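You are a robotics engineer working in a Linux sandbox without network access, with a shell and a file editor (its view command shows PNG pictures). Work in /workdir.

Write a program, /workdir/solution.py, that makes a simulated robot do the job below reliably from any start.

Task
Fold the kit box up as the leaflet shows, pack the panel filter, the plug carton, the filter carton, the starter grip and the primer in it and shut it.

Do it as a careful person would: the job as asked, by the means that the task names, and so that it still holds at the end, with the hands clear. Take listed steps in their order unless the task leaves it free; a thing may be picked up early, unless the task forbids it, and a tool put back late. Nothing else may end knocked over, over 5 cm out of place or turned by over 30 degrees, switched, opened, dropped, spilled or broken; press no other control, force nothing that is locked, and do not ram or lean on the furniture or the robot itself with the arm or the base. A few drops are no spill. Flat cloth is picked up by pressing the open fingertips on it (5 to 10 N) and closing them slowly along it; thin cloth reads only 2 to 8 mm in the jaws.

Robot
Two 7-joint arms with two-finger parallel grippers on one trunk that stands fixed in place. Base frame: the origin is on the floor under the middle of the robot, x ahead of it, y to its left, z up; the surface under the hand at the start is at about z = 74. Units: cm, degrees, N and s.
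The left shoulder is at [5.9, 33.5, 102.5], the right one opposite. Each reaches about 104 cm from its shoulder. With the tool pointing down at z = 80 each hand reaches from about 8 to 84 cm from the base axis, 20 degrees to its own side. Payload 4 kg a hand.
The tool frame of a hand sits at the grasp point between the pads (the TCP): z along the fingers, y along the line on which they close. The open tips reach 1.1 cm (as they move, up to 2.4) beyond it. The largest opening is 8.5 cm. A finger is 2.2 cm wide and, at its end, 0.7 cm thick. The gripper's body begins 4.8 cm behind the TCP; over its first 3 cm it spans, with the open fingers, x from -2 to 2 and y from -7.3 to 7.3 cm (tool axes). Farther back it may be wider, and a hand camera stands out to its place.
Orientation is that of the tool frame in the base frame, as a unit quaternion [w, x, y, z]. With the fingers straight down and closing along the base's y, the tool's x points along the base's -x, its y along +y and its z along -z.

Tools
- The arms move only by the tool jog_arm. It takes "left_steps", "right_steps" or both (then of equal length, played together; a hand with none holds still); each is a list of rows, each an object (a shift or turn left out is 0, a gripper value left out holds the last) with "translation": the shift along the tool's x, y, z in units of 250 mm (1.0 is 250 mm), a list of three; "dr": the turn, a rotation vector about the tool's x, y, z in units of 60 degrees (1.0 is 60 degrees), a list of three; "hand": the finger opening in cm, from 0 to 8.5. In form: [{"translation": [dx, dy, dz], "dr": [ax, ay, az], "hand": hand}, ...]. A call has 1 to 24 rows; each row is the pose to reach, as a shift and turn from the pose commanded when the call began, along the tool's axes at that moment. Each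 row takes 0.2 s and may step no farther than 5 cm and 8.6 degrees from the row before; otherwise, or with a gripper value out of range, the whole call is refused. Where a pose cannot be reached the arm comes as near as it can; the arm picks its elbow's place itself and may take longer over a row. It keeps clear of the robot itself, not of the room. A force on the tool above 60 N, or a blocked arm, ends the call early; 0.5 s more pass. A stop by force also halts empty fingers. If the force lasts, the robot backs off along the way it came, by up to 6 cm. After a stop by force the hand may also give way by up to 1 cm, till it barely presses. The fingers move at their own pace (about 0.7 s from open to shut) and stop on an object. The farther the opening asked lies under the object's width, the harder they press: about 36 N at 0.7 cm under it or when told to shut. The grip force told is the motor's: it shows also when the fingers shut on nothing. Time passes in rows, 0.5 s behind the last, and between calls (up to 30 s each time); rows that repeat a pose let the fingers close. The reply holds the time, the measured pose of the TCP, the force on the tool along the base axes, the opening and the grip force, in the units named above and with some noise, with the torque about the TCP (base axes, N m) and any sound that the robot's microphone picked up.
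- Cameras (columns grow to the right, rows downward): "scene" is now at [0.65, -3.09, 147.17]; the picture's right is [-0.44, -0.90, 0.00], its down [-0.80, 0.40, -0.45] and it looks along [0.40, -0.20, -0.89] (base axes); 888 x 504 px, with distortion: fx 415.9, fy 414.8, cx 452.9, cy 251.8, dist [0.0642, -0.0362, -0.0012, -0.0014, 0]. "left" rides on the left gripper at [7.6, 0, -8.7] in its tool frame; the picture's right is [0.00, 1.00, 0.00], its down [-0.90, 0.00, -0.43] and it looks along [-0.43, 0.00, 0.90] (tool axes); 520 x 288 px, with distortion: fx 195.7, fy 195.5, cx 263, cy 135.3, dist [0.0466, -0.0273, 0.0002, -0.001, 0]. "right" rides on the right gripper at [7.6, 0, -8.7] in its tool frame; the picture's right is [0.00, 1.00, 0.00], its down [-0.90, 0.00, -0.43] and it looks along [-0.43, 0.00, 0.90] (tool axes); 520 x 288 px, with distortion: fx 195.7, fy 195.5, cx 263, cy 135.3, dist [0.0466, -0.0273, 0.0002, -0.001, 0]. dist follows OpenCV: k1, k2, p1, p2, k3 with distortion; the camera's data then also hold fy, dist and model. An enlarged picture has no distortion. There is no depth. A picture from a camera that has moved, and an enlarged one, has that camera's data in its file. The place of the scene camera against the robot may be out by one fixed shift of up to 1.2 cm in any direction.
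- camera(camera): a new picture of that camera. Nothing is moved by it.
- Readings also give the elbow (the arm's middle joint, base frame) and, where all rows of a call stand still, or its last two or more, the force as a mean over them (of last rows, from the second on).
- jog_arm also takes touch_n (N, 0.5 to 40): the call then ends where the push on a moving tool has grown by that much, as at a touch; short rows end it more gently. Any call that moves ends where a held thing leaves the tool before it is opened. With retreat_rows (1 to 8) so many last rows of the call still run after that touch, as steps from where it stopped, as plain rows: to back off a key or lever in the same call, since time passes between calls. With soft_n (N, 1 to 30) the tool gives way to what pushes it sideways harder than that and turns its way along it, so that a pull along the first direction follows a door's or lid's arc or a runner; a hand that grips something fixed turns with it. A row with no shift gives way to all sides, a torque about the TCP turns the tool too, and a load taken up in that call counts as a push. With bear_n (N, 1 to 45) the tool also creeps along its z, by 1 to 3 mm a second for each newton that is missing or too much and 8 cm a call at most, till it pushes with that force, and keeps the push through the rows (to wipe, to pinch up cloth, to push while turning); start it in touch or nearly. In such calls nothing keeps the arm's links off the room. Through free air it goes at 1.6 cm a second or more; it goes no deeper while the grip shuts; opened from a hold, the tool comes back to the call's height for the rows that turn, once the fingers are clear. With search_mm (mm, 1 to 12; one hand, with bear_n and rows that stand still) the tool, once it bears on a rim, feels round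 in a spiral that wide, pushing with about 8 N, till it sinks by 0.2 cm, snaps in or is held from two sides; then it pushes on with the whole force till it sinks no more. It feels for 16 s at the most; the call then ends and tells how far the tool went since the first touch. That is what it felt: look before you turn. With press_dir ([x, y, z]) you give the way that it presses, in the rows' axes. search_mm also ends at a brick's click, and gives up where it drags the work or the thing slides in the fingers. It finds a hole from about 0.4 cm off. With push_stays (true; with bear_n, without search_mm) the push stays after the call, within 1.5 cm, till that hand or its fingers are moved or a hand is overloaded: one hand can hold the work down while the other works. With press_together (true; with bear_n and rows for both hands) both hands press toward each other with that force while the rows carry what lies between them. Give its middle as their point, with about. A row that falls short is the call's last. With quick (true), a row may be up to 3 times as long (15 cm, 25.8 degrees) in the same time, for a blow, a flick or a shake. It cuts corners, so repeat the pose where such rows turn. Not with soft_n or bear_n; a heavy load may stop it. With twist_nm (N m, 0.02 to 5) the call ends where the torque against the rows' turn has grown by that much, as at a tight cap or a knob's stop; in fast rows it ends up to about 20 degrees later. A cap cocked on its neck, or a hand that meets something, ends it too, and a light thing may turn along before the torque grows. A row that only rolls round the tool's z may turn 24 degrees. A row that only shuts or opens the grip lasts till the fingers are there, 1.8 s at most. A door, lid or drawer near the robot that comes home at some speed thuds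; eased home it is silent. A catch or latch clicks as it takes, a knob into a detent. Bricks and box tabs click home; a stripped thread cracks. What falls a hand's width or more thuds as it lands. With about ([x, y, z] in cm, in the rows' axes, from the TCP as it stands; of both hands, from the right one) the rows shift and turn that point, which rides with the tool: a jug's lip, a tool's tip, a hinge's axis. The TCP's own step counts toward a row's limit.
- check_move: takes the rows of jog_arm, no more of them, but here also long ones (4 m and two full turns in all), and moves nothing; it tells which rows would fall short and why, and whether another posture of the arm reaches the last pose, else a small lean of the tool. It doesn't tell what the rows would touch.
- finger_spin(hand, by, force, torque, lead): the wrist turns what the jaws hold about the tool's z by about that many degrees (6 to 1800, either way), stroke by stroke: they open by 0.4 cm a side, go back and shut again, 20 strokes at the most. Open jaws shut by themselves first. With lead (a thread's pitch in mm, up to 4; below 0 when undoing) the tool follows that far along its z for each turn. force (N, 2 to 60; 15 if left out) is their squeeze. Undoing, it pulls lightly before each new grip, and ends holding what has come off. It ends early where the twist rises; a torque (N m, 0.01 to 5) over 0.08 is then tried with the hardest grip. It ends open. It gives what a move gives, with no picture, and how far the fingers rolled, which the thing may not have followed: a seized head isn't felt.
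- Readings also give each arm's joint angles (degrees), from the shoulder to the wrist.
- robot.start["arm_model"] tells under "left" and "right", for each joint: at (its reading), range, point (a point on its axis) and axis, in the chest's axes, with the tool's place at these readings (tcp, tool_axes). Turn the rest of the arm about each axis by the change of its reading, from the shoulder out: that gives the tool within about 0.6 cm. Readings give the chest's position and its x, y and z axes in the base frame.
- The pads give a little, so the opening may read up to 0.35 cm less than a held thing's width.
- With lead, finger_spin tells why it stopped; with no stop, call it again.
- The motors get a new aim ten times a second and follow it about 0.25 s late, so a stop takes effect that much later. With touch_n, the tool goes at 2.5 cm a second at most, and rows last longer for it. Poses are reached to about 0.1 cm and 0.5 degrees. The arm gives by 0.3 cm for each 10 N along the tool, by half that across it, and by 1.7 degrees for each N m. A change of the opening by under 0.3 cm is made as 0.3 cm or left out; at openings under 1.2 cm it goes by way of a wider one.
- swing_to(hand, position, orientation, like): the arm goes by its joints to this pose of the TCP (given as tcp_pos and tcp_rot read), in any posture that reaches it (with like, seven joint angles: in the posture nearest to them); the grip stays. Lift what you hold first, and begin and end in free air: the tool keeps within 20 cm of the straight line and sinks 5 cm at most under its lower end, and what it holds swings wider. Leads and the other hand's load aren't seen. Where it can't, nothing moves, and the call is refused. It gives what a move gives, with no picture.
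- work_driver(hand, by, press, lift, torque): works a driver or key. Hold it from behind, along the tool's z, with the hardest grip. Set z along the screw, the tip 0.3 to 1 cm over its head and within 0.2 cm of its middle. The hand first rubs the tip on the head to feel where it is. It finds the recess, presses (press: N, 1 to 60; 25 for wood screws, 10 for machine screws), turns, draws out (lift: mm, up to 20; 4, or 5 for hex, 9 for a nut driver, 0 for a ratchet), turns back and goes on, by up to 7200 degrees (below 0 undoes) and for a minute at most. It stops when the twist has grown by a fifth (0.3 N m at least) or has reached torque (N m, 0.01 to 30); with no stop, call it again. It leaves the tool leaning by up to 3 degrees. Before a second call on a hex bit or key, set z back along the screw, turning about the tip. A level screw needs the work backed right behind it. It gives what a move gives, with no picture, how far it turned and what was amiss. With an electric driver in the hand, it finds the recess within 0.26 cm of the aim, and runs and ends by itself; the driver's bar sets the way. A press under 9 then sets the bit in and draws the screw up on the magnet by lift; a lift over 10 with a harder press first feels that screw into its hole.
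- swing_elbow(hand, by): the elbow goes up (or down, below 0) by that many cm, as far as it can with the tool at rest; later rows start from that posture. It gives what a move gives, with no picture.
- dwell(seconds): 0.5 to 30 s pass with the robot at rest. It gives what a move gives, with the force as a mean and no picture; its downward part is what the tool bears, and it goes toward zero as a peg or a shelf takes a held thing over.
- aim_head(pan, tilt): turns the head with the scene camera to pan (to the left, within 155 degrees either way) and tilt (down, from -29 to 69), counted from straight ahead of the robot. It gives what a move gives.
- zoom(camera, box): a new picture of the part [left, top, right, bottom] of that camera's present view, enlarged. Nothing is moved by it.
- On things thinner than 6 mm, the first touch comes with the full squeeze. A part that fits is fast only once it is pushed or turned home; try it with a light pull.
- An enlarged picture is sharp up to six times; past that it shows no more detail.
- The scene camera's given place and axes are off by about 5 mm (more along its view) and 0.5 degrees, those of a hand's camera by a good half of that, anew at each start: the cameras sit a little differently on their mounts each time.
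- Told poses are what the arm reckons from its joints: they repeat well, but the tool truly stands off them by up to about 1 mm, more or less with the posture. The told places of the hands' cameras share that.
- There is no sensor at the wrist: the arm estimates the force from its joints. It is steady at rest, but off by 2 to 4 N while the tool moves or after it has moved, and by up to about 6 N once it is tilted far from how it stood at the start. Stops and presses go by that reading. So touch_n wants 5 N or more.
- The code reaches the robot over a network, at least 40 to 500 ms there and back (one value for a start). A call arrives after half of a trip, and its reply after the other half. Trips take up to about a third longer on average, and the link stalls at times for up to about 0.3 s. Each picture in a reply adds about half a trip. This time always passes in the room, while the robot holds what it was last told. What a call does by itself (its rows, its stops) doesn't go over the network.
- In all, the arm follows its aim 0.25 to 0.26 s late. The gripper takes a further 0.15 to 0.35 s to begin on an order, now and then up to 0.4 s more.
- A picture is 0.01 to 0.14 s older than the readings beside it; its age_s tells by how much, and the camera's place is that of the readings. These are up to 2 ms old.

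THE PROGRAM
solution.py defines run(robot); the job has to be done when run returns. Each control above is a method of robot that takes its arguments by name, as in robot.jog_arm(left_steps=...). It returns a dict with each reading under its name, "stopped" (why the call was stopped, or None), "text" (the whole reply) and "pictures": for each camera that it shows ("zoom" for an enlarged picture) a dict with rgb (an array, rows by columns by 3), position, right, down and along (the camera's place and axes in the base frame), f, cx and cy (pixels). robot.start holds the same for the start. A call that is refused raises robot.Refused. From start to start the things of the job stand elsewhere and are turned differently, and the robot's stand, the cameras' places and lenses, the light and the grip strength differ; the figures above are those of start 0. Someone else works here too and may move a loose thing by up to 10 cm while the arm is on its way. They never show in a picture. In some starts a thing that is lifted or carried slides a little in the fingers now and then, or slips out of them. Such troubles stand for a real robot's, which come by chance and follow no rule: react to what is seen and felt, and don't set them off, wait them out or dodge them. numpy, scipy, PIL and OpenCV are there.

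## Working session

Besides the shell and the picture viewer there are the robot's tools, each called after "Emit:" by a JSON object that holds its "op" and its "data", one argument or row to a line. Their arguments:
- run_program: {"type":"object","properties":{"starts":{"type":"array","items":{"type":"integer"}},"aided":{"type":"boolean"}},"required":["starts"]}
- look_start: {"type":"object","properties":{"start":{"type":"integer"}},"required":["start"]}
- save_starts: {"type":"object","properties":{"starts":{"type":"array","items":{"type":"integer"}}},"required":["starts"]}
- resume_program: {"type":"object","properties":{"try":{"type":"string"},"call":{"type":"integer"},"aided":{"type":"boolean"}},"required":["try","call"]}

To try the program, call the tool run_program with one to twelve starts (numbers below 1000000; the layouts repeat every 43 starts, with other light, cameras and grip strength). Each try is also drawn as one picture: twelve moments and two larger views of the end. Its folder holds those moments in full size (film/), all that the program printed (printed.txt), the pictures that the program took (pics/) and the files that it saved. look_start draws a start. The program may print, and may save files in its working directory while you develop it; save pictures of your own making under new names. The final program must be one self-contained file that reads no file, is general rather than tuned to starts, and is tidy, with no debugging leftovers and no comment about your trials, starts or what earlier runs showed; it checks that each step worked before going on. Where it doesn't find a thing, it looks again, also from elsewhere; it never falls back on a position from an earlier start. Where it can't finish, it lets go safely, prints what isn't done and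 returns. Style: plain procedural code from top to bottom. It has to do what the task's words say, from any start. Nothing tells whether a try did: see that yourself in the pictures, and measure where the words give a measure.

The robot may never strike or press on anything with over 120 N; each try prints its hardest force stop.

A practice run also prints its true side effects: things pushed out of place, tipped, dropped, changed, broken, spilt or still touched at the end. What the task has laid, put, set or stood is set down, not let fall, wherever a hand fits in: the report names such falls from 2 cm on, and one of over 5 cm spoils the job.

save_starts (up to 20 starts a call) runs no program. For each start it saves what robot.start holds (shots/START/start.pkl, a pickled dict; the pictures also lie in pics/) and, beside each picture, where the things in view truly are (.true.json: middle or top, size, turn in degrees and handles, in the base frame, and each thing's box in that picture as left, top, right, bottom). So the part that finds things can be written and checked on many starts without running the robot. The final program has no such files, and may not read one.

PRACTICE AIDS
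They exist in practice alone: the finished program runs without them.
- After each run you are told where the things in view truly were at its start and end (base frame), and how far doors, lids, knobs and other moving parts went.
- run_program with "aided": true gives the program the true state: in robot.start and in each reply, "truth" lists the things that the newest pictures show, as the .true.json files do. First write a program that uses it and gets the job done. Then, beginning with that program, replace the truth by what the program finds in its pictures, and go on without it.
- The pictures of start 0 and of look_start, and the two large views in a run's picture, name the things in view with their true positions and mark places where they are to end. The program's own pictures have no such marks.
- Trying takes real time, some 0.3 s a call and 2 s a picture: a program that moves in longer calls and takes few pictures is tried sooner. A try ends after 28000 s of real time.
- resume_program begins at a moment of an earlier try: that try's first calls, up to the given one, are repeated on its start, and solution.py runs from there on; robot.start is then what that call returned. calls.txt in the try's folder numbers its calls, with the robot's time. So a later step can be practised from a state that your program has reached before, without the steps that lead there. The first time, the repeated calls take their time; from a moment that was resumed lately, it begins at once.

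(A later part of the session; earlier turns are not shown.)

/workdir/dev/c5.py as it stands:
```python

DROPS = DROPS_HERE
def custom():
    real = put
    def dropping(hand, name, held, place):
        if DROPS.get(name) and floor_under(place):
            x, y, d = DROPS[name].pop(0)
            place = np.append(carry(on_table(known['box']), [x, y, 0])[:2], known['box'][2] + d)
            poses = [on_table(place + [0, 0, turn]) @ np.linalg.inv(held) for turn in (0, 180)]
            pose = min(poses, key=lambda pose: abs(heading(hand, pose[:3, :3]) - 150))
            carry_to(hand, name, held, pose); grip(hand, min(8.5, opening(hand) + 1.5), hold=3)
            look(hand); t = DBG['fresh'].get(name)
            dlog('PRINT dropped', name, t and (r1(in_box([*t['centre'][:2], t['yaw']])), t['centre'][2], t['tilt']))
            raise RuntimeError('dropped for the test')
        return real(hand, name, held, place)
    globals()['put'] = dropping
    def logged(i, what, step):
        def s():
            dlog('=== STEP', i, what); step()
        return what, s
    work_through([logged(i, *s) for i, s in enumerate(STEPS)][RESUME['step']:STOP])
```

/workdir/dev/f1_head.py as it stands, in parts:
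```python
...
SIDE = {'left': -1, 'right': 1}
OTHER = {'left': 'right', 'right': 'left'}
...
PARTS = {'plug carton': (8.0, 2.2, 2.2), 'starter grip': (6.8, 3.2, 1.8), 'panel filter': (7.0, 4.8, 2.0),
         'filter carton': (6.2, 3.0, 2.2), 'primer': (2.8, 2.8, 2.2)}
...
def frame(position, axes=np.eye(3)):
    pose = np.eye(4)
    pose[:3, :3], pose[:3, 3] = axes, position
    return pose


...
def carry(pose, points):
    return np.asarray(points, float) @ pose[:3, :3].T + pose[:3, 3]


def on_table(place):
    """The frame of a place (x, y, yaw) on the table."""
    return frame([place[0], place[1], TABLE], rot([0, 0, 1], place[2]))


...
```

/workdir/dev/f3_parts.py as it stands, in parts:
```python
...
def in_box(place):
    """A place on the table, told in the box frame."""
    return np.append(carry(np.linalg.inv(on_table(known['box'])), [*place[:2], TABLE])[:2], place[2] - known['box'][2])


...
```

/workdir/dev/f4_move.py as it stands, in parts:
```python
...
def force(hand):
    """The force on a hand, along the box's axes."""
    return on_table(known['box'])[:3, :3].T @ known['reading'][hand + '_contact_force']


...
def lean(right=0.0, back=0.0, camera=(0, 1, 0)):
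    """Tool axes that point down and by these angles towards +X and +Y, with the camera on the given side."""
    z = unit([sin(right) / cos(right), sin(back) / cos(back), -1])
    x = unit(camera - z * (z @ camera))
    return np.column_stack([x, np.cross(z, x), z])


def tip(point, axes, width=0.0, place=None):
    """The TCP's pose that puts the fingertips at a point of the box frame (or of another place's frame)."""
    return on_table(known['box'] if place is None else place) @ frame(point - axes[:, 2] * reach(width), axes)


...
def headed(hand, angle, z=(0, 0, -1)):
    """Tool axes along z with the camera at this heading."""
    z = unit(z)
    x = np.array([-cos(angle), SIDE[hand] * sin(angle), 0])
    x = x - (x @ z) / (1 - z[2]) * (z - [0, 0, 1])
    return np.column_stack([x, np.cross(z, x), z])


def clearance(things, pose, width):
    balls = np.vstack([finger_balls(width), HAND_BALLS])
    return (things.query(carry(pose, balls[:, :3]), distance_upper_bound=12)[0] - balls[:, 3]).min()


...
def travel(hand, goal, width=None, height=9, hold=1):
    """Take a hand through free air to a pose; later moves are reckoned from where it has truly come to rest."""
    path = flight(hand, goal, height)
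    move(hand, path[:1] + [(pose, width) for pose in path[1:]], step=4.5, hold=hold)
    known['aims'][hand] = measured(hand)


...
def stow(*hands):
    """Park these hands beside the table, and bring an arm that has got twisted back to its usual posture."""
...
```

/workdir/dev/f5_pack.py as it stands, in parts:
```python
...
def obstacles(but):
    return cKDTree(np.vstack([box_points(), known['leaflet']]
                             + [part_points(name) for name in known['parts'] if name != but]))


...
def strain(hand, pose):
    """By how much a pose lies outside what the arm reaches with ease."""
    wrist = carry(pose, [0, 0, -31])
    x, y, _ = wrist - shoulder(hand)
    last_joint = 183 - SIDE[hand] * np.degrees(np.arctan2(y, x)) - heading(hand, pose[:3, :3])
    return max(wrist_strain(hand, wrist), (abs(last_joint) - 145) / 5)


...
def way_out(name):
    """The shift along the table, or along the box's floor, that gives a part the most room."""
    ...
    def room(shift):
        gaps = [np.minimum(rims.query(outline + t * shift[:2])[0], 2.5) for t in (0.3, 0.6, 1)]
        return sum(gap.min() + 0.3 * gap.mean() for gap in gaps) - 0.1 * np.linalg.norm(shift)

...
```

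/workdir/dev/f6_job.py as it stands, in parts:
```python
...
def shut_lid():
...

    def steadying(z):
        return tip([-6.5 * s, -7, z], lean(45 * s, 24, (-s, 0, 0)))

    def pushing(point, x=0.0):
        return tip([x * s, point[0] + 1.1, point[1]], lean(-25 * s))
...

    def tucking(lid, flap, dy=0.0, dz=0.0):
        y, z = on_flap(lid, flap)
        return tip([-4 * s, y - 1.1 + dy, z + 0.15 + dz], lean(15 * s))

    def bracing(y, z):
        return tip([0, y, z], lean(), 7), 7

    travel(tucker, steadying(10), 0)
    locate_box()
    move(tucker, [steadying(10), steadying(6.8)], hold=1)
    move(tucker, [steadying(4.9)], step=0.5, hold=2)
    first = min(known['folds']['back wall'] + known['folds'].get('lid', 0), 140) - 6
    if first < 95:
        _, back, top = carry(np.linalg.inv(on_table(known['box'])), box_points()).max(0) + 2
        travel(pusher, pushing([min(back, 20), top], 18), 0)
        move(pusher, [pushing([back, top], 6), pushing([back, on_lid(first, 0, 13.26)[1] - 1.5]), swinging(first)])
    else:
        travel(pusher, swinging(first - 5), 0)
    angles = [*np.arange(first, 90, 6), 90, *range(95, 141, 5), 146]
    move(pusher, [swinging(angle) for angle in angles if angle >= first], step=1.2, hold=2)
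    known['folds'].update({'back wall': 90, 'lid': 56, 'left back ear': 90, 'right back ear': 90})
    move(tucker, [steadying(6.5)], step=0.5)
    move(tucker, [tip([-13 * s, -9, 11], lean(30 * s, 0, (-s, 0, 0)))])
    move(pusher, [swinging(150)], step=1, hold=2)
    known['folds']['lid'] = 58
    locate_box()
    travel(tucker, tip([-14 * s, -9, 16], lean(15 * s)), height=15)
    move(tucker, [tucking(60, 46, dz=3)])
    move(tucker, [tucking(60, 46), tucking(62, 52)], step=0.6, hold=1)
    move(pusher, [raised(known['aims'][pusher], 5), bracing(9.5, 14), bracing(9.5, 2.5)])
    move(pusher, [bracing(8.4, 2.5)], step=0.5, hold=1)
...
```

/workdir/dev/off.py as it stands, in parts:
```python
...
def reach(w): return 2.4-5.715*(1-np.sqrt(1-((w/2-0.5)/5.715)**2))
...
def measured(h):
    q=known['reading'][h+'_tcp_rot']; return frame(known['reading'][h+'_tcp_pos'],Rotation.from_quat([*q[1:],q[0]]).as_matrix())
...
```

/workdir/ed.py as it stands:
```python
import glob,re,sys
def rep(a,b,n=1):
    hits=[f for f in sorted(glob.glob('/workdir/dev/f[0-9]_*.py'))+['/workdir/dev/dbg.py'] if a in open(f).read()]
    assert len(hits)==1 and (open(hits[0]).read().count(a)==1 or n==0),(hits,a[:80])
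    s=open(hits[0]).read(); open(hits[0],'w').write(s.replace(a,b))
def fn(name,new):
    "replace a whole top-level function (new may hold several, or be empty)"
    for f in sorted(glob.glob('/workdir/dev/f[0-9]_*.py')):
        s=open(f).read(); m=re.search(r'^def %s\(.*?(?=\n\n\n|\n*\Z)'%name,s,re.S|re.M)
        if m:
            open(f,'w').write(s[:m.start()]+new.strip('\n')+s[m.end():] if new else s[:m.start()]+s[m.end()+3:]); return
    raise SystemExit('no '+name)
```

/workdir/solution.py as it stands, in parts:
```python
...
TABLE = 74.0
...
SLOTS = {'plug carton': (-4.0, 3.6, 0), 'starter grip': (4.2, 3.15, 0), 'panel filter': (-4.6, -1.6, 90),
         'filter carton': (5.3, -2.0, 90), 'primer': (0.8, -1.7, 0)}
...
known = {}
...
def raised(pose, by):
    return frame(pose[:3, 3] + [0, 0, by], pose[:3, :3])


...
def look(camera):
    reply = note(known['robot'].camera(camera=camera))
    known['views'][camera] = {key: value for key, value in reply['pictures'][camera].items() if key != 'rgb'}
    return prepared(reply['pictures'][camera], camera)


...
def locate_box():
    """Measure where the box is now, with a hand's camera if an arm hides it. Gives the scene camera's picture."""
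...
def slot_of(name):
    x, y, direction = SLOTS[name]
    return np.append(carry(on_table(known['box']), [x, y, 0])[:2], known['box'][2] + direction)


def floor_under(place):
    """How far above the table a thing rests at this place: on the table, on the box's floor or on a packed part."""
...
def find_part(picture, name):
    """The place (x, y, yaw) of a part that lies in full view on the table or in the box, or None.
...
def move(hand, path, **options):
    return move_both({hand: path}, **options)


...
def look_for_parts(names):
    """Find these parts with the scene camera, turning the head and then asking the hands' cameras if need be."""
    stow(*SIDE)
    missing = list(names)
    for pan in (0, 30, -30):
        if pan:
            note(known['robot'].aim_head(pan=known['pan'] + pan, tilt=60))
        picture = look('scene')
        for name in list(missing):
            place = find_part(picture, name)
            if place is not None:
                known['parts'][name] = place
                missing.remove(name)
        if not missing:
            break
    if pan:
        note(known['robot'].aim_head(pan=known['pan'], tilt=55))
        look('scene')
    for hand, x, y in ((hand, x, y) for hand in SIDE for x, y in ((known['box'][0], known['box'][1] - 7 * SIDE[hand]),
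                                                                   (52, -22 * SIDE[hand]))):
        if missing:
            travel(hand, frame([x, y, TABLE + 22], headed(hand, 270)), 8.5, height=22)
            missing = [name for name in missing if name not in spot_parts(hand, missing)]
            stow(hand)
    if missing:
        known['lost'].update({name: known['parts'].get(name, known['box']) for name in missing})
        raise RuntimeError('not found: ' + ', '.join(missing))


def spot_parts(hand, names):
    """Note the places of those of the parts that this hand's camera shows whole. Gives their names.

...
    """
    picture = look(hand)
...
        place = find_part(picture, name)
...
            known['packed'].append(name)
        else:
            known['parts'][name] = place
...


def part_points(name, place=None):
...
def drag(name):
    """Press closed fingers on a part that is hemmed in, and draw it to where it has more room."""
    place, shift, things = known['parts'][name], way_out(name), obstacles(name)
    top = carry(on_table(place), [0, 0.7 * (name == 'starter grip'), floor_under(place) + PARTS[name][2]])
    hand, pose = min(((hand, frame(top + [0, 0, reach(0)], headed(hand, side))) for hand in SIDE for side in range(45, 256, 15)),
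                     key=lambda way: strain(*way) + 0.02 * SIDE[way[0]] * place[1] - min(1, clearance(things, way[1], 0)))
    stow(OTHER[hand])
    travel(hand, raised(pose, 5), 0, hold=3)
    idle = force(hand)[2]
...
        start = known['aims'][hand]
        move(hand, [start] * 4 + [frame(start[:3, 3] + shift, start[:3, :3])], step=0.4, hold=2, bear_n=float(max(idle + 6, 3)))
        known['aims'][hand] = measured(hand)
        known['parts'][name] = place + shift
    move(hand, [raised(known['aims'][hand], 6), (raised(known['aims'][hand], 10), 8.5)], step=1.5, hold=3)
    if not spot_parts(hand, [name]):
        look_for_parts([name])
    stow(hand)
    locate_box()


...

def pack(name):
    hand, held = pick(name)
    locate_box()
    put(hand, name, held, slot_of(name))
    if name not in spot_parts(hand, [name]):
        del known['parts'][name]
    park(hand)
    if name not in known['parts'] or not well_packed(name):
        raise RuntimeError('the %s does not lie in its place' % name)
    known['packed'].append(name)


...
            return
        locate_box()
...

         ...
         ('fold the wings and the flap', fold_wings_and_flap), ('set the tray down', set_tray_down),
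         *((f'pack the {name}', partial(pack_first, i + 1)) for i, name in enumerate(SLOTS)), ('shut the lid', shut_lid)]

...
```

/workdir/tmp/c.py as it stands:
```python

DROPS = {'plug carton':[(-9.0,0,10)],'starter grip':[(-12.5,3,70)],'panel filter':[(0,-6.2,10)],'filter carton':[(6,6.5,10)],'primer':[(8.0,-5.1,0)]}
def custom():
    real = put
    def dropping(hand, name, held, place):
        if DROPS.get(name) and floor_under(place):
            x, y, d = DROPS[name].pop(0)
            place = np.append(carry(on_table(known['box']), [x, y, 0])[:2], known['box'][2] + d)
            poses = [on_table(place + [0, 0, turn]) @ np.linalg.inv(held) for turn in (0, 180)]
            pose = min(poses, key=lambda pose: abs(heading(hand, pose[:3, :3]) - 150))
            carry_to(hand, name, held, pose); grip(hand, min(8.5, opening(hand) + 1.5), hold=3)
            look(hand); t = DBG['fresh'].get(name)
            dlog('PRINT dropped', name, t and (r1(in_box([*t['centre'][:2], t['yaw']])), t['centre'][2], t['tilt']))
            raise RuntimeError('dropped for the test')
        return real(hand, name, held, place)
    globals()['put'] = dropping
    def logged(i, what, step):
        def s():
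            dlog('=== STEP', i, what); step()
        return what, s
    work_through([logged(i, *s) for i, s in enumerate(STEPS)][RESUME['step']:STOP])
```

```bash
cd /workdir && ./lg 073 | grep -v "force on the tool changed\|LOC" | cut -c1-110 | awk '!/GRASP.*\(/' | head -90
```

```text
354 === STEP 8 pack the starter grip
357 PART starter grip missed in scene
359 PART starter grip missed in scene
361 PART starter grip missed in scene
367 GRASP starter grip None
367 GRASP starter grip None
367 DRAG starter grip [-12.1, 2.4, 116.4] -> [-15.5, -2.5, 116.4]
388 HELD starter grip True [-0.2, -0, -0.5] 90
396 PACKED starter grip True [3.9, 3.2, 180.5]
396 === STEP 9 pack the panel filter
405 HELD panel filter True [0.1, -0, -0] 0
409 PRINT dropped panel filter ([-1, -1.6, 2.5], 75.3, 180)
409 PRINT Trouble on the way to pack the panel filter: dropped for the test.
412 === STEP 9 pack the panel filter
415 PART panel filter scene err 0.32 -0.6 tilt 180
415 GRASP panel filter None
423 HELD panel filter True [0.2, -0, 0.1] 180
438 HELD panel filter True [-0.1, -0, -0] 180
446 PACKED panel filter True [-4.6, -1.7, 89.8]
446 === STEP 10 pack the filter carton
455 HELD filter carton True [0, 0, -0] 0
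459 PRINT dropped filter carton ([6.1, 5.3, 162.5], 78.1, 62)
459 PRINT Trouble on the way to pack the filter carton: dropped for the test.
461 === STEP 10 pack the filter carton
464 PART filter carton scene err 1.76 -9.1 tilt 62
464 GRASP filter carton None
464 GRASP filter carton None
464 DRAG filter carton [5.5, 7, 153.4] -> [7, 7.3, 153.4]
472 GRASP filter carton None
472 GRASP filter carton None
472 DRAG filter carton [5.2, 5.3, 176.7] -> [4.8, -0.7, 176.7]
480    fit 0.57
482 PART filter carton left err 0.54 0.4 tilt 0
485 PRINT Trouble on the way to pack the filter carton: the fingers meet something beside the filter carton.
487 === STEP 10 pack the filter carton
488 GRASP filter carton None
488 GRASP filter carton None
488 DRAG filter carton [5.7, 4.4, 178.5] -> [4.2, -1.4, 178.5]
493 PART filter carton left err 0.56 0.9 tilt 0
495 GRASP filter carton None
495 GRASP filter carton None
495 DRAG filter carton [5.7, 4.2, 179] -> [4.2, -1.6, 179]
500 PART filter carton left err 0.57 0.8 tilt 0
502 GRASP filter carton None
502 GRASP filter carton None
502 DRAG filter carton [5.7, 4.2, 178.9] -> [4.2, -1.6, 178.9]
507 PART filter carton left err 0.51 1 tilt 0
509 GRASP filter carton None
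509 GRASP filter carton None
509 DRAG filter carton [5.7, 4.2, 179] -> [4.1, -1.6, 179]
514 PART filter carton left err 0.56 2.1 tilt 0
518 PART filter carton left err 0.25 -0.1 tilt 0
518 GRASP filter carton None
518 GRASP filter carton None
518 DRAG filter carton [5.5, 4.4, 178] -> [3.9, -1.4, 178]
523 PART filter carton left err 0.58 0.8 tilt 0
525 GRASP filter carton None
525 GRASP filter carton None
525 DRAG filter carton [5.7, 4.2, 178.9] -> [4.2, -1.6, 178.9]
530 PART filter carton left err 0.53 2.4 tilt 0
532 PRINT Trouble on the way to pack the filter carton: the fingers do not get round the filter carton.
534 === STEP 10 pack the filter carton
537 PART filter carton left err 0.26 0.6 tilt 0
537 GRASP filter carton None
537 GRASP filter carton None
537 DRAG filter carton [5.5, 4.4, 178.7] -> [3.9, -1.4, 178.7]
542 PART filter carton left err 0.54 1.4 tilt 0
544 GRASP filter carton None
544 GRASP filter carton None
544 DRAG filter carton [5.7, 4.2, 179.5] -> [4.1, -1.6, 179.5]
549 PART filter carton left err 0.58 0.9 tilt 0
551 GRASP filter carton None
551 GRASP filter carton None
551 DRAG filter carton [5.7, 4.2, 179] -> [4.2, -1.6, 179]
556 PART filter carton left err 0.55 1 tilt 0
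558 GRASP filter carton None
558 GRASP filter carton None
558 DRAG filter carton [5.7, 4.2, 179.1] -> [4.1, -1.6, 179.1]
563 PART filter carton left err 0.57 1.1 tilt 0
565 GRASP filter carton None
565 GRASP filter carton None
565 DRAG filter carton [5.7, 4.1, 179.2] -> [4.2, -1.7, 179.2]
570 PART filter carton left err 0.55 1.4 tilt 0
572 GRASP filter carton None
572 GRASP filter carton None
572 DRAG filter carton [5.7, 4.2, 179.5] -> [4.2, -1.6, 179.5]
577 PART filter carton left err 0.53 0.7 tilt 0
579 PRINT Trouble on the way to pack the filter carton: the fingers do not get round the filter carton.
581 === STEP 10 pack the filter carton
582 GRASP filter carton None
```

```bash
cd /workdir && python3 - <<'E'
from ed import *
fn('spot_parts','''
def spot_parts(hand, names):
    """Note the places of those of the parts that this hand's camera shows whole. Gives their names.

    Once a part has fallen, the packed ones are looked at too: one that has been pushed out of its slot is packed no longer.
    """
    picture = look(hand)
    for name in list(known['packed']) if known['lost'] else []:
        known['packed'].remove(name)
        place = find_part(picture, name)
        if place is None or np.linalg.norm(place[:2] - slot_of(name)[:2]) < 1.6:
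            known['packed'].append(name)
        else:
            known['parts'][name] = place
    places = {name: find_part(picture, name) for name in names}
    seen = {name: place for name, place in places.items() if place is not None}
    known['parts'].update(seen)
    return list(seen)
''')
rep("    if move(hand, [raised(pose, -0.8)], step=0.4, hold=1, touch_n=6):","    if move(hand, [raised(pose, TABLE + 1.2 - top[2])], step=0.4, hold=1, touch_n=6):")
rep('''def pack(name):
    locate_box()
    if name not in known['parts']:
        look_for_parts([name])
    hand, held''','''def pack(name):
    hand, held''')
rep('''    known['packed'].append(name)
''' if False else '''        raise RuntimeError('the %s does not lie in its place' % name)
    known['packed'].append(name)''','''        raise RuntimeError('the %s does not lie in its place' % name)
    known['packed'].append(name)


def pack_first(count):
    """See to it that so many of the parts are packed, beginning with any that lie astray in the box."""
    for _ in range(2 * count):
        loose = [name for name in list(SLOTS)[:count] if name not in known['packed']]
        if not loose:
            return
        locate_box()
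        if any(name not in known['parts'] for name in loose):
            look_for_parts(loose)
        pack(max(loose, key=lambda name: floor_under(known['parts'][name])))
    raise RuntimeError('the parts do not stay in their places')''')
rep("*((f'pack the {name}', partial(pack, name)) for name in SLOTS),","*((f'pack the {name}', partial(pack_first, i + 1)) for i, name in enumerate(SLOTS)),")
E
./mk from=073_start50:461:10 with=tmp/c.py && sed -i "s/^DROPS = .*/DROPS = {'primer':[(8.0,-5.1,0)]}/" solution.py
```

```text
(no output)
```

Emit:
{"op": "resume_program", "data": {
  "try": "runs/073_start50",
  "call": 461,
  "aided": true
}}

```text
start 50: the program ran to its end; ended at 1312 s after 189 calls; force stops 0; side effects: kit fuel was dropped, not set down; filter carton was let fall 6 cm into its place; picture: runs/074_start50/film.png
truly, at the start (base frame, cm): kit box middle [47.8, 11.4, 74.1], turned -113.0 degrees; panel filter middle [62.1, 30.6, 75.0], turned -18.0 degrees; kit box inside top [47.9, 11.4, 74.3], turned -113.0 degrees; plug carton middle [27.4, 30.2, 75.1], turned -47.0 degrees; filter carton middle [49.0, -20.1, 75.1], turned 110.0 degrees; starter grip middle [35.3, -14.4, 74.9], turned 111.0 degrees; primer middle [51.1, 30.3, 75.1], turned 153.0 degrees; kit box right side middle [43.0, 0.3, 74.1], turned to 0.0 degrees (shut 90.0, open 0.0); kit box right back ear middle [51.8, -3.4, 74.1], turned to 0.0 degrees (shut 90.0, open 0.0); kit box right front ear middle [34.1, 4.1, 74.1], turned to -0.0 degrees (shut 90.0, open 0.0); kit box right lid wing middle [61.0, -6.2, 74.1], turned to 0.0 degrees (shut 90.0, open 0.0); kit box back wall middle [56.6, 7.7, 74.1], turned to -0.0 degrees (shut 90.0, open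 0.0); kit box left front ear middle [43.6, 26.4, 74.1], turned to -0.0 degrees (shut 90.0, open 0.0); kit box lid middle [65.0, 4.1, 74.1], turned to 0.0 degrees (shut 90.0, open 0.0); kit box front wall middle [38.9, 15.2, 74.1], turned to -0.0 degrees (shut 90.0, open 0.0); kit box left side middle [52.5, 22.6, 74.1], turned to 0.0 degrees (shut 90.0, open 0.0)
truly, at the end (base frame, cm): kit box middle [52.3, 0.4, 74.1], turned -108.0 degrees; panel filter middle [52.1, 5.5, 75.3], turned -19.0 degrees; kit box inside top [52.5, 0.3, 74.3], turned -108.0 degrees; plug carton middle [57.3, 2.6, 75.4], turned 72.0 degrees; filter carton middle [54.7, -5.7, 75.4], turned 70.0 degrees; starter grip middle [51.6, -3.0, 75.9], turned -131.0 degrees; primer middle [51.1, 30.3, 75.1], turned 153.0 degrees; leaflet middle [79.2, -34.7, 87.3], turned -97.0 degrees
truly, parts that move: kit box right side turns from 90 (shut) to 0 (open) degrees: 0 at the start, 0 to 88.6 on the way, 88.6 at the end; kit box right back ear turns from 90 (shut) to 0 (open) degrees: 0 at the start, 0 to 83.7 on the way, 83.6 at the end; kit box right front ear turns from 90 (shut) to 0 (open) degrees: -0 at the start, -0 to 89.6 on the way, 89.6 at the end; kit box right lid wing turns from 90 (shut) to 0 (open) degrees: 0 at the start, 0 to 89.5 on the way, 89.4 at the end; kit box back wall turns from 90 (shut) to 0 (open) degrees: -0 at the start, -0 to 35.6 on the way, 31.7 at the end; kit box left front ear turns from 90 (shut) to 0 (open) degrees: -0 at the start, -0 to 89.6 on the way, 89.6 at the end; kit box lid turns from 90 (shut) to 0 (open) degrees: 0 at the start, -0.9 to 0.1 on the way, -0.9 at the end; kit box front wall turns from 90 (shut) to 0 (open) degrees: -0 at the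 start, -0 to 89.6 on the way, 89.6 at the end
514 Trouble on the way to pack the filter carton: the fingers do not get round the filter carton.
557 Trouble on the way to pack the filter carton: the fingers meet something beside the plug carton.
616 Trouble on the way to pack the filter carton: the fingers do not get round the plug carton.
640 Trouble on the way to pack the filter carton: the fingers meet something beside the plug carton.
648 Trouble on the way to pack the filter carton: the fingers meet something beside the plug carton.
650 Not done: pack the filter carton; pack the primer; shut the lid.
650 end t=1312
```

```bash
cd /workdir && ./lg 074 | grep -v "force on the tool changed\|LOC\|GRASP" | cut -c1-110 | head -50
```

```text
461 === STEP 10 pack the filter carton
464 DRAG filter carton [5.2, 5.6, 174.7] -> [6, 6.9, 174.7]
470 PART starter grip missed under hand
470 PART filter carton left err 0.55 -5.1 tilt 0
472 DRAG filter carton [5.2, 4.8, 171.1] -> [4.7, -1.1, 171.1]
478 PART plug carton left err 1.05 -0.9 tilt 180
480    fit 0.61
480 DRAG filter carton [5.3, 3.9, 180.4] -> [6, 5.2, 180.4]
490 DRAG filter carton [5.3, 4, 178.9] -> [6.1, 5.3, 178.9]
498 DRAG filter carton [5.2, 4.1, 180.7] -> [3.9, 4.9, 180.7]
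506 DRAG filter carton [5.2, 4.1, 180.5] -> [3.9, 4.9, 180.5]
514 PRINT Trouble on the way to pack the filter carton: the fingers do not get round the filter carton.
516 === STEP 10 pack the filter carton
519 DRAG plug carton [-4, 3.5, 180.2] -> [-4.4, 5, 180.2]
528 DRAG plug carton [-4, 3.4, 179.9] -> [-3.6, 4.9, 179.9]
536 DRAG plug carton [-4, 3.5, 179.4] -> [-3.6, 4.9, 179.4]
544 DRAG plug carton [-4, 3.5, 179.9] -> [-3.2, 4.8, 179.9]
554 PART panel filter left err 0.52 -0.2 tilt 180
554 PART plug carton left err 0.33 1.6 tilt 180
554 PART filter carton left err 0.39 0.2 tilt 0
557 PRINT Trouble on the way to pack the filter carton: the fingers meet something beside the plug carton.
559 === STEP 10 pack the filter carton
560 DRAG plug carton [-3.9, 3.4, 181.6] -> [-3.5, 4.8, 181.6]
568 DRAG plug carton [-3.8, 3.6, 180] -> [-3.4, 5, 180]
576 DRAG plug carton [-3.8, 3.7, 180.3] -> [-3.8, 5.2, 180.3]
584 DRAG plug carton [-3.8, 3.7, 180.4] -> [-3.1, 5, 180.4]
592 DRAG plug carton [-3.8, 3.7, 180.4] -> [-2.7, 4.8, 180.4]
600 DRAG plug carton [-3.8, 3.7, 180.2] -> [-1.3, 5.3, 180.2]
608 DRAG plug carton [-3.7, 3.8, 180] -> [-0.8, 4.7, 180]
616 PRINT Trouble on the way to pack the filter carton: the fingers do not get round the plug carton.
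618 === STEP 10 pack the filter carton
619 DRAG plug carton [-3.7, 3.8, 179.9] -> [-0.8, 4.7, 179.9]
627 DRAG plug carton [-3.6, 3.9, 180.3] -> [-0.8, 4.8, 180.3]
640 PRINT Trouble on the way to pack the filter carton: the fingers meet something beside the plug carton.
642 === STEP 10 pack the filter carton
648 PRINT Trouble on the way to pack the filter carton: the fingers meet something beside the plug carton.
650 PRINT Not done: pack the filter carton; pack the primer; shut the lid.
650 PRINT end t=1312
```

```bash
cd /workdir && python3 - <<'E'
from ed import *
fn('spot_parts','''
def spot_parts(hand, names):
    """Note the places of those of the parts that this hand's camera shows whole. Gives their names."""
    picture = look(hand)
    places = {name: find_part(picture, name) for name in names}
    seen = {name: place for name, place in places.items() if place is not None}
    known['parts'].update(seen)
    return list(seen)
''')
s=open('dev/f5_pack.py').read(); i=s.index('\n\n\ndef pack_first'); open('dev/f5_pack.py','w').write(s[:i]+'\n')
rep('''def pack(name):
    hand, held''','''def pack(name):
    locate_box()
    if name not in known['parts']:
        look_for_parts([name])
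    hand, held''')
rep("*((f'pack the {name}', partial(pack_first, i + 1)) for i, name in enumerate(SLOTS)),","*((f'pack the {name}', partial(pack, name)) for name in SLOTS),")
fn('drag','''
def steady_tray(hand):
    """Keep the tray from sliding: closed fingers, leaning well aside, press on the front wall's top."""
    s = SIDE[hand]

    def at(z):
        return tip([6.5 * s, -7, z], lean(-45 * s, 24, (s, 0, 0)))

    travel(hand, at(10), 0)
    locate_box()
    move(hand, [at(10), at(6.8)], hold=1)
    move(hand, [at(4.9)], step=0.5, hold=2)


def drag(name):
    """Press closed fingers on a part that is hemmed in, and draw it to where it has more room."""
    place, shift, things = known['parts'][name], way_out(name), obstacles(name)
    top = carry(on_table(place), [0, 0.7 * (name == 'starter grip'), floor_under(place) + PARTS[name][2]])
    hand, pose = min(((hand, frame(top + [0, 0, reach(0)], headed(hand, side))) for hand in SIDE for side in range(105, 256, 15)),
                     key=lambda way: strain(*way) - 0.1 * SIDE[way[0]] * in_box(place)[0] - min(1, clearance(things, way[1], 0)))
    stow(OTHER[hand])
    if floor_under(place):
        stow(hand)
        steady_tray(OTHER[hand])
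    travel(hand, raised(pose, 5), 0, hold=3)
    idle = force(hand)[2]
    if move(hand, [raised(pose, TABLE + 1.2 - top[2])], step=0.4, hold=1, touch_n=6):
        start = known['aims'][hand]
        move(hand, [start] * 4 + [frame(start[:3, 3] + shift, start[:3, :3])], step=0.4, hold=2, bear_n=float(max(idle + 6, 3)))
        known['aims'][hand] = measured(hand)
        known['parts'][name] = place + shift
    move(hand, [raised(known['aims'][hand], 6), (raised(known['aims'][hand], 10), 8.5)], step=1.5, hold=3)
    seen = spot_parts(hand, [name])
    stow(*SIDE)
    locate_box()
    if not seen:
        look_for_parts([name])
''')
rep('''    def steadying(z):
        return tip([-6.5 * s, -7, z], lean(45 * s, 24, (-s, 0, 0)))

''','')
rep('''    travel(tucker, steadying(10), 0)
    locate_box()
    move(tucker, [steadying(10), steadying(6.8)], hold=1)
    move(tucker, [steadying(4.9)], step=0.5, hold=2)
''','''    steady_tray(tucker)
''')
rep("    move(tucker, [steadying(6.5)], step=0.5)\n","    move(tucker, [raised(known['aims'][tucker], 1.6)], step=0.5)\n")
E
tail -c 300 dev/f5_pack.py; head -c 120 dev/f6_job.py | cat -A | head -4
sed "s/DROPS_HERE/{'filter carton':[(7.8,-2,90)],'primer':[(-0.3,-5.1,0)],'plug carton':[(-8.2,-2.2,90)]}/" dev/c5.py > tmp/c.py; ./mk from=072_start50:305:7 with=tmp/c.py
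```

```text
()
    put(hand, name, held, slot_of(name))
    if name not in spot_parts(hand, [name]):
        del known['parts'][name]
    park(hand)
    if name not in known['parts'] or not well_packed(name):
        raise RuntimeError('the %s does not lie in its place' % name)
    known['packed'].append(name)
$
$
# ---------------------------------------------------------------- making room for the work$
$
```

Emit:
{"op": "resume_program", "data": {
  "try": "runs/072_start50",
  "call": 305,
  "aided": true
}}

```text
start 50: the program ran to its end; ended at 953 s after 209 calls; force stops 0; side effects: primer was let fall 4 cm into its place; picture: runs/075_start50/film.png
truly, at the start (base frame, cm): kit box middle [47.8, 11.4, 74.1], turned -113.0 degrees; panel filter middle [62.1, 30.6, 75.0], turned -18.0 degrees; kit box inside top [47.9, 11.4, 74.3], turned -113.0 degrees; plug carton middle [27.4, 30.2, 75.1], turned -47.0 degrees; filter carton middle [49.0, -20.1, 75.1], turned 110.0 degrees; starter grip middle [35.3, -14.4, 74.9], turned 111.0 degrees; primer middle [51.1, 30.3, 75.1], turned 153.0 degrees; kit box right side middle [43.0, 0.3, 74.1], turned to 0.0 degrees (shut 90.0, open 0.0); kit box right back ear middle [51.8, -3.4, 74.1], turned to 0.0 degrees (shut 90.0, open 0.0); kit box right front ear middle [34.1, 4.1, 74.1], turned to -0.0 degrees (shut 90.0, open 0.0); kit box right lid wing middle [61.0, -6.2, 74.1], turned to 0.0 degrees (shut 90.0, open 0.0); kit box back wall middle [56.6, 7.7, 74.1], turned to -0.0 degrees (shut 90.0, open 0.0); kit box left front ear middle [43.6, 26.4, 74.1], turned to -0.0 degrees (shut 90.0, open 0.0); kit box lid middle [65.0, 4.1, 74.1], turned to 0.0 degrees (shut 90.0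, open 0.0); kit box front wall middle [38.9, 15.2, 74.1], turned to -0.0 degrees (shut 90.0, open 0.0); kit box left side middle [52.5, 22.6, 74.1], turned to 0.0 degrees (shut 90.0, open 0.0)
truly, at the end (base frame, cm): kit box middle [43.9, 11.9, 74.1], turned -100.0 degrees; panel filter middle [43.3, 16.7, 75.3], turned -10.0 degrees; kit box inside top [44.1, 11.9, 74.3], turned -100.0 degrees; plug carton middle [48.3, 15.2, 75.4], turned -100.0 degrees; filter carton middle [41.2, 7.1, 75.4], turned -10.0 degrees; starter grip middle [46.4, 7.2, 75.2], turned 80.0 degrees; primer middle [41.8, 12.7, 75.4], turned 109.0 degrees; kit box left side middle [45.7, 21.5, 76.6], turned to 88.6 degrees (shut 90.0, open 0.0); kit box left back ear middle [52.2, 17.6, 76.7], turned to 83.7 degrees (shut 90.0, open 0.0); kit box left lid wing middle [61.0, 18.2, 82.6], turned to 90.1 degrees (shut 90.0, open 0.0); kit box wall top middle [37.2, 13.2, 79.1], turned to 75.9 degrees (shut 90.0, open 0.0); leaflet middle [79.2, -34.7, 87.3], turned -97.0 degrees; kit box inner wall middle [37.6, 13.1, 76.8], turned to 103.0 degrees (shut 90.0, open 0.0); kit box front wall middle [36.9, 13.2, 76.6], turned to 89.6 degrees (shut 90.0, open 0.0)
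truly, parts that move: kit box right side turns from 90 (shut) to 0 (open) degrees: 0 at the start, 0 to 88.6 on the way, 88.6 at the end; kit box right back ear turns from 90 (shut) to 0 (open) degrees: 0 at the start, 0 to 83.7 on the way, 83.7 at the end; kit box right front ear turns from 90 (shut) to 0 (open) degrees: -0 at the start, -0 to 89.6 on the way, 89.6 at the end; kit box right lid wing turns from 90 (shut) to 0 (open) degrees: 0 at the start, 0 to 89.5 on the way, 89.5 at the end; kit box back wall turns from 90 (shut) to 0 (open) degrees: -0 at the start, -0 to 35.9 on the way, 35.7 at the end; kit box left front ear turns from 90 (shut) to 0 (open) degrees: -0 at the start, -0 to 89.6 on the way, 89.6 at the end; kit box lid turns from 90 (shut) to 0 (open) degrees: 0 at the start, 0 to 0.3 on the way, 0.2 at the end; kit box front wall turns from 90 (shut) to 0 (open) degrees: -0 at the start, -0 to 89.7 on the way, 89.6 at the end
316 Trouble on the way to pack the plug carton: the plug carton slipped out of the hand.
383 Trouble on the way to pack the filter carton: the filter carton slipped out of the hand.
418 Trouble on the way to pack the primer: dropped for the test.
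443 Trouble on the way to pack the primer: not found: primer.
466 Trouble on the way to pack the primer: not found: primer.
489 Trouble on the way to pack the primer: not found: primer.
512 Trouble on the way to pack the primer: not found: primer.
514 Not done: pack the primer; shut the lid.
514 end t=953
```

```bash
cd /workdir && ./lg 075 | grep -v "force on the tool changed\|GRASP" | cut -c1-90 | awk '!/LOC/ || last!=$3$4 {print} /LOC/{last=$3$4}' | head -60
```

```text
305 === STEP 7 pack the plug carton
306 LOC [44, 12, -100.4] err[0.1, -0, 0.1] yaw-0.4 | ls=89 lbe=84 wt=76
314 HELD plug carton True [0.1, 0, -0.1] 0
316   TXT stopped in row 8 (left hand): the held thing left the tool; the commanded pose i
316 PRINT Trouble on the way to pack the plug carton: the plug carton slipped out of the h
319 === STEP 7 pack the plug carton
330 HELD plug carton True [0.1, -0, 0] 0
338 PACKED plug carton True [-4, 3.6, 179.4]
338 === STEP 8 pack the starter grip
347 HELD starter grip True [-0.1, -0, 0.1] 0
355 PACKED starter grip True [4.3, 3.2, 180.4]
355 === STEP 9 pack the panel filter
364 HELD panel filter True [-0, -0, -0] 0
365 LOC [44, 11.9, -100.4] err[0.1, 0, 0.1] yaw-0.4 | lw=90 lbe=84 ls=89 rs=89 bw=36 f=46 
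372 PACKED panel filter True [-4.5, -1.6, 270]
372 === STEP 10 pack the filter carton
381 HELD filter carton True [-0.1, -0.1, 0] 0
382 LOC [44, 12, -100.4] err[0.1, 0.1, 0.1] yaw-0.4 | ls=89 rw=90 rs=89 rbe=84 lbe=84 wt=7
383   TXT stopped in row 15 (right hand): the held thing left the tool; the commanded pose
383 PRINT Trouble on the way to pack the filter carton: the filter carton slipped out of t
386 === STEP 10 pack the filter carton
397 HELD filter carton True [0.2, 0, 0] 0
405 PACKED filter carton True [5.3, -2.1, 269.8]
405 === STEP 11 pack the primer
414 HELD primer True [0, -0, 0.1] 0
415 LOC [44, 11.9, -100.4] err[0.1, 0, 0.1] yaw-0.4 | ls=89 lbe=84 lw=90 bw=36 rs=89 wt=76
418 PRINT dropped primer ([-0.3, -2.3, 209.4], 75.4, 153)
418 PRINT Trouble on the way to pack the primer: dropped for the test.
421 === STEP 11 pack the primer
422 LOC [44, 12, -100.4] err[0.1, 0.1, 0.1] yaw-0.4 | ls=89 lbe=84 lw=90 wt=76 iw=103 fw=9
424 PART primer missed in scene
426 PART primer missed in scene
428 PART primer missed in scene
443 PRINT Trouble on the way to pack the primer: not found: primer.
445 === STEP 11 pack the primer
446 LOC [44, 11.9, -100.4] err[0.1, 0, 0.1] yaw-0.4 | ls=89 lbe=84 lw=90 wt=76 iw=103 fw=9
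448 PART primer missed in scene
450 PART primer missed in scene
452 PART primer missed in scene
466 PRINT Trouble on the way to pack the primer: not found: primer.
468 === STEP 11 pack the primer
469 LOC [44, 12, -100.4] err[0.1, 0.1, 0.1] yaw-0.4 | ls=89 lbe=84 lw=90 wt=76 iw=103 fw=9
471 PART primer missed in scene
473 PART primer missed in scene
475 PART primer missed in scene
489 PRINT Trouble on the way to pack the primer: not found: primer.
491 === STEP 11 pack the primer
492 LOC [44, 11.9, -100.4] err[0.1, 0, 0.1] yaw-0.4 | ls=89 lbe=84 lw=90 wt=76 iw=103 fw=9
494 PART primer missed in scene
496 PART primer missed in scene
498 PART primer missed in scene
512 PRINT Trouble on the way to pack the primer: not found: primer.
514 PRINT Not done: pack the primer; shut the lid.
514 PRINT end t=953
```

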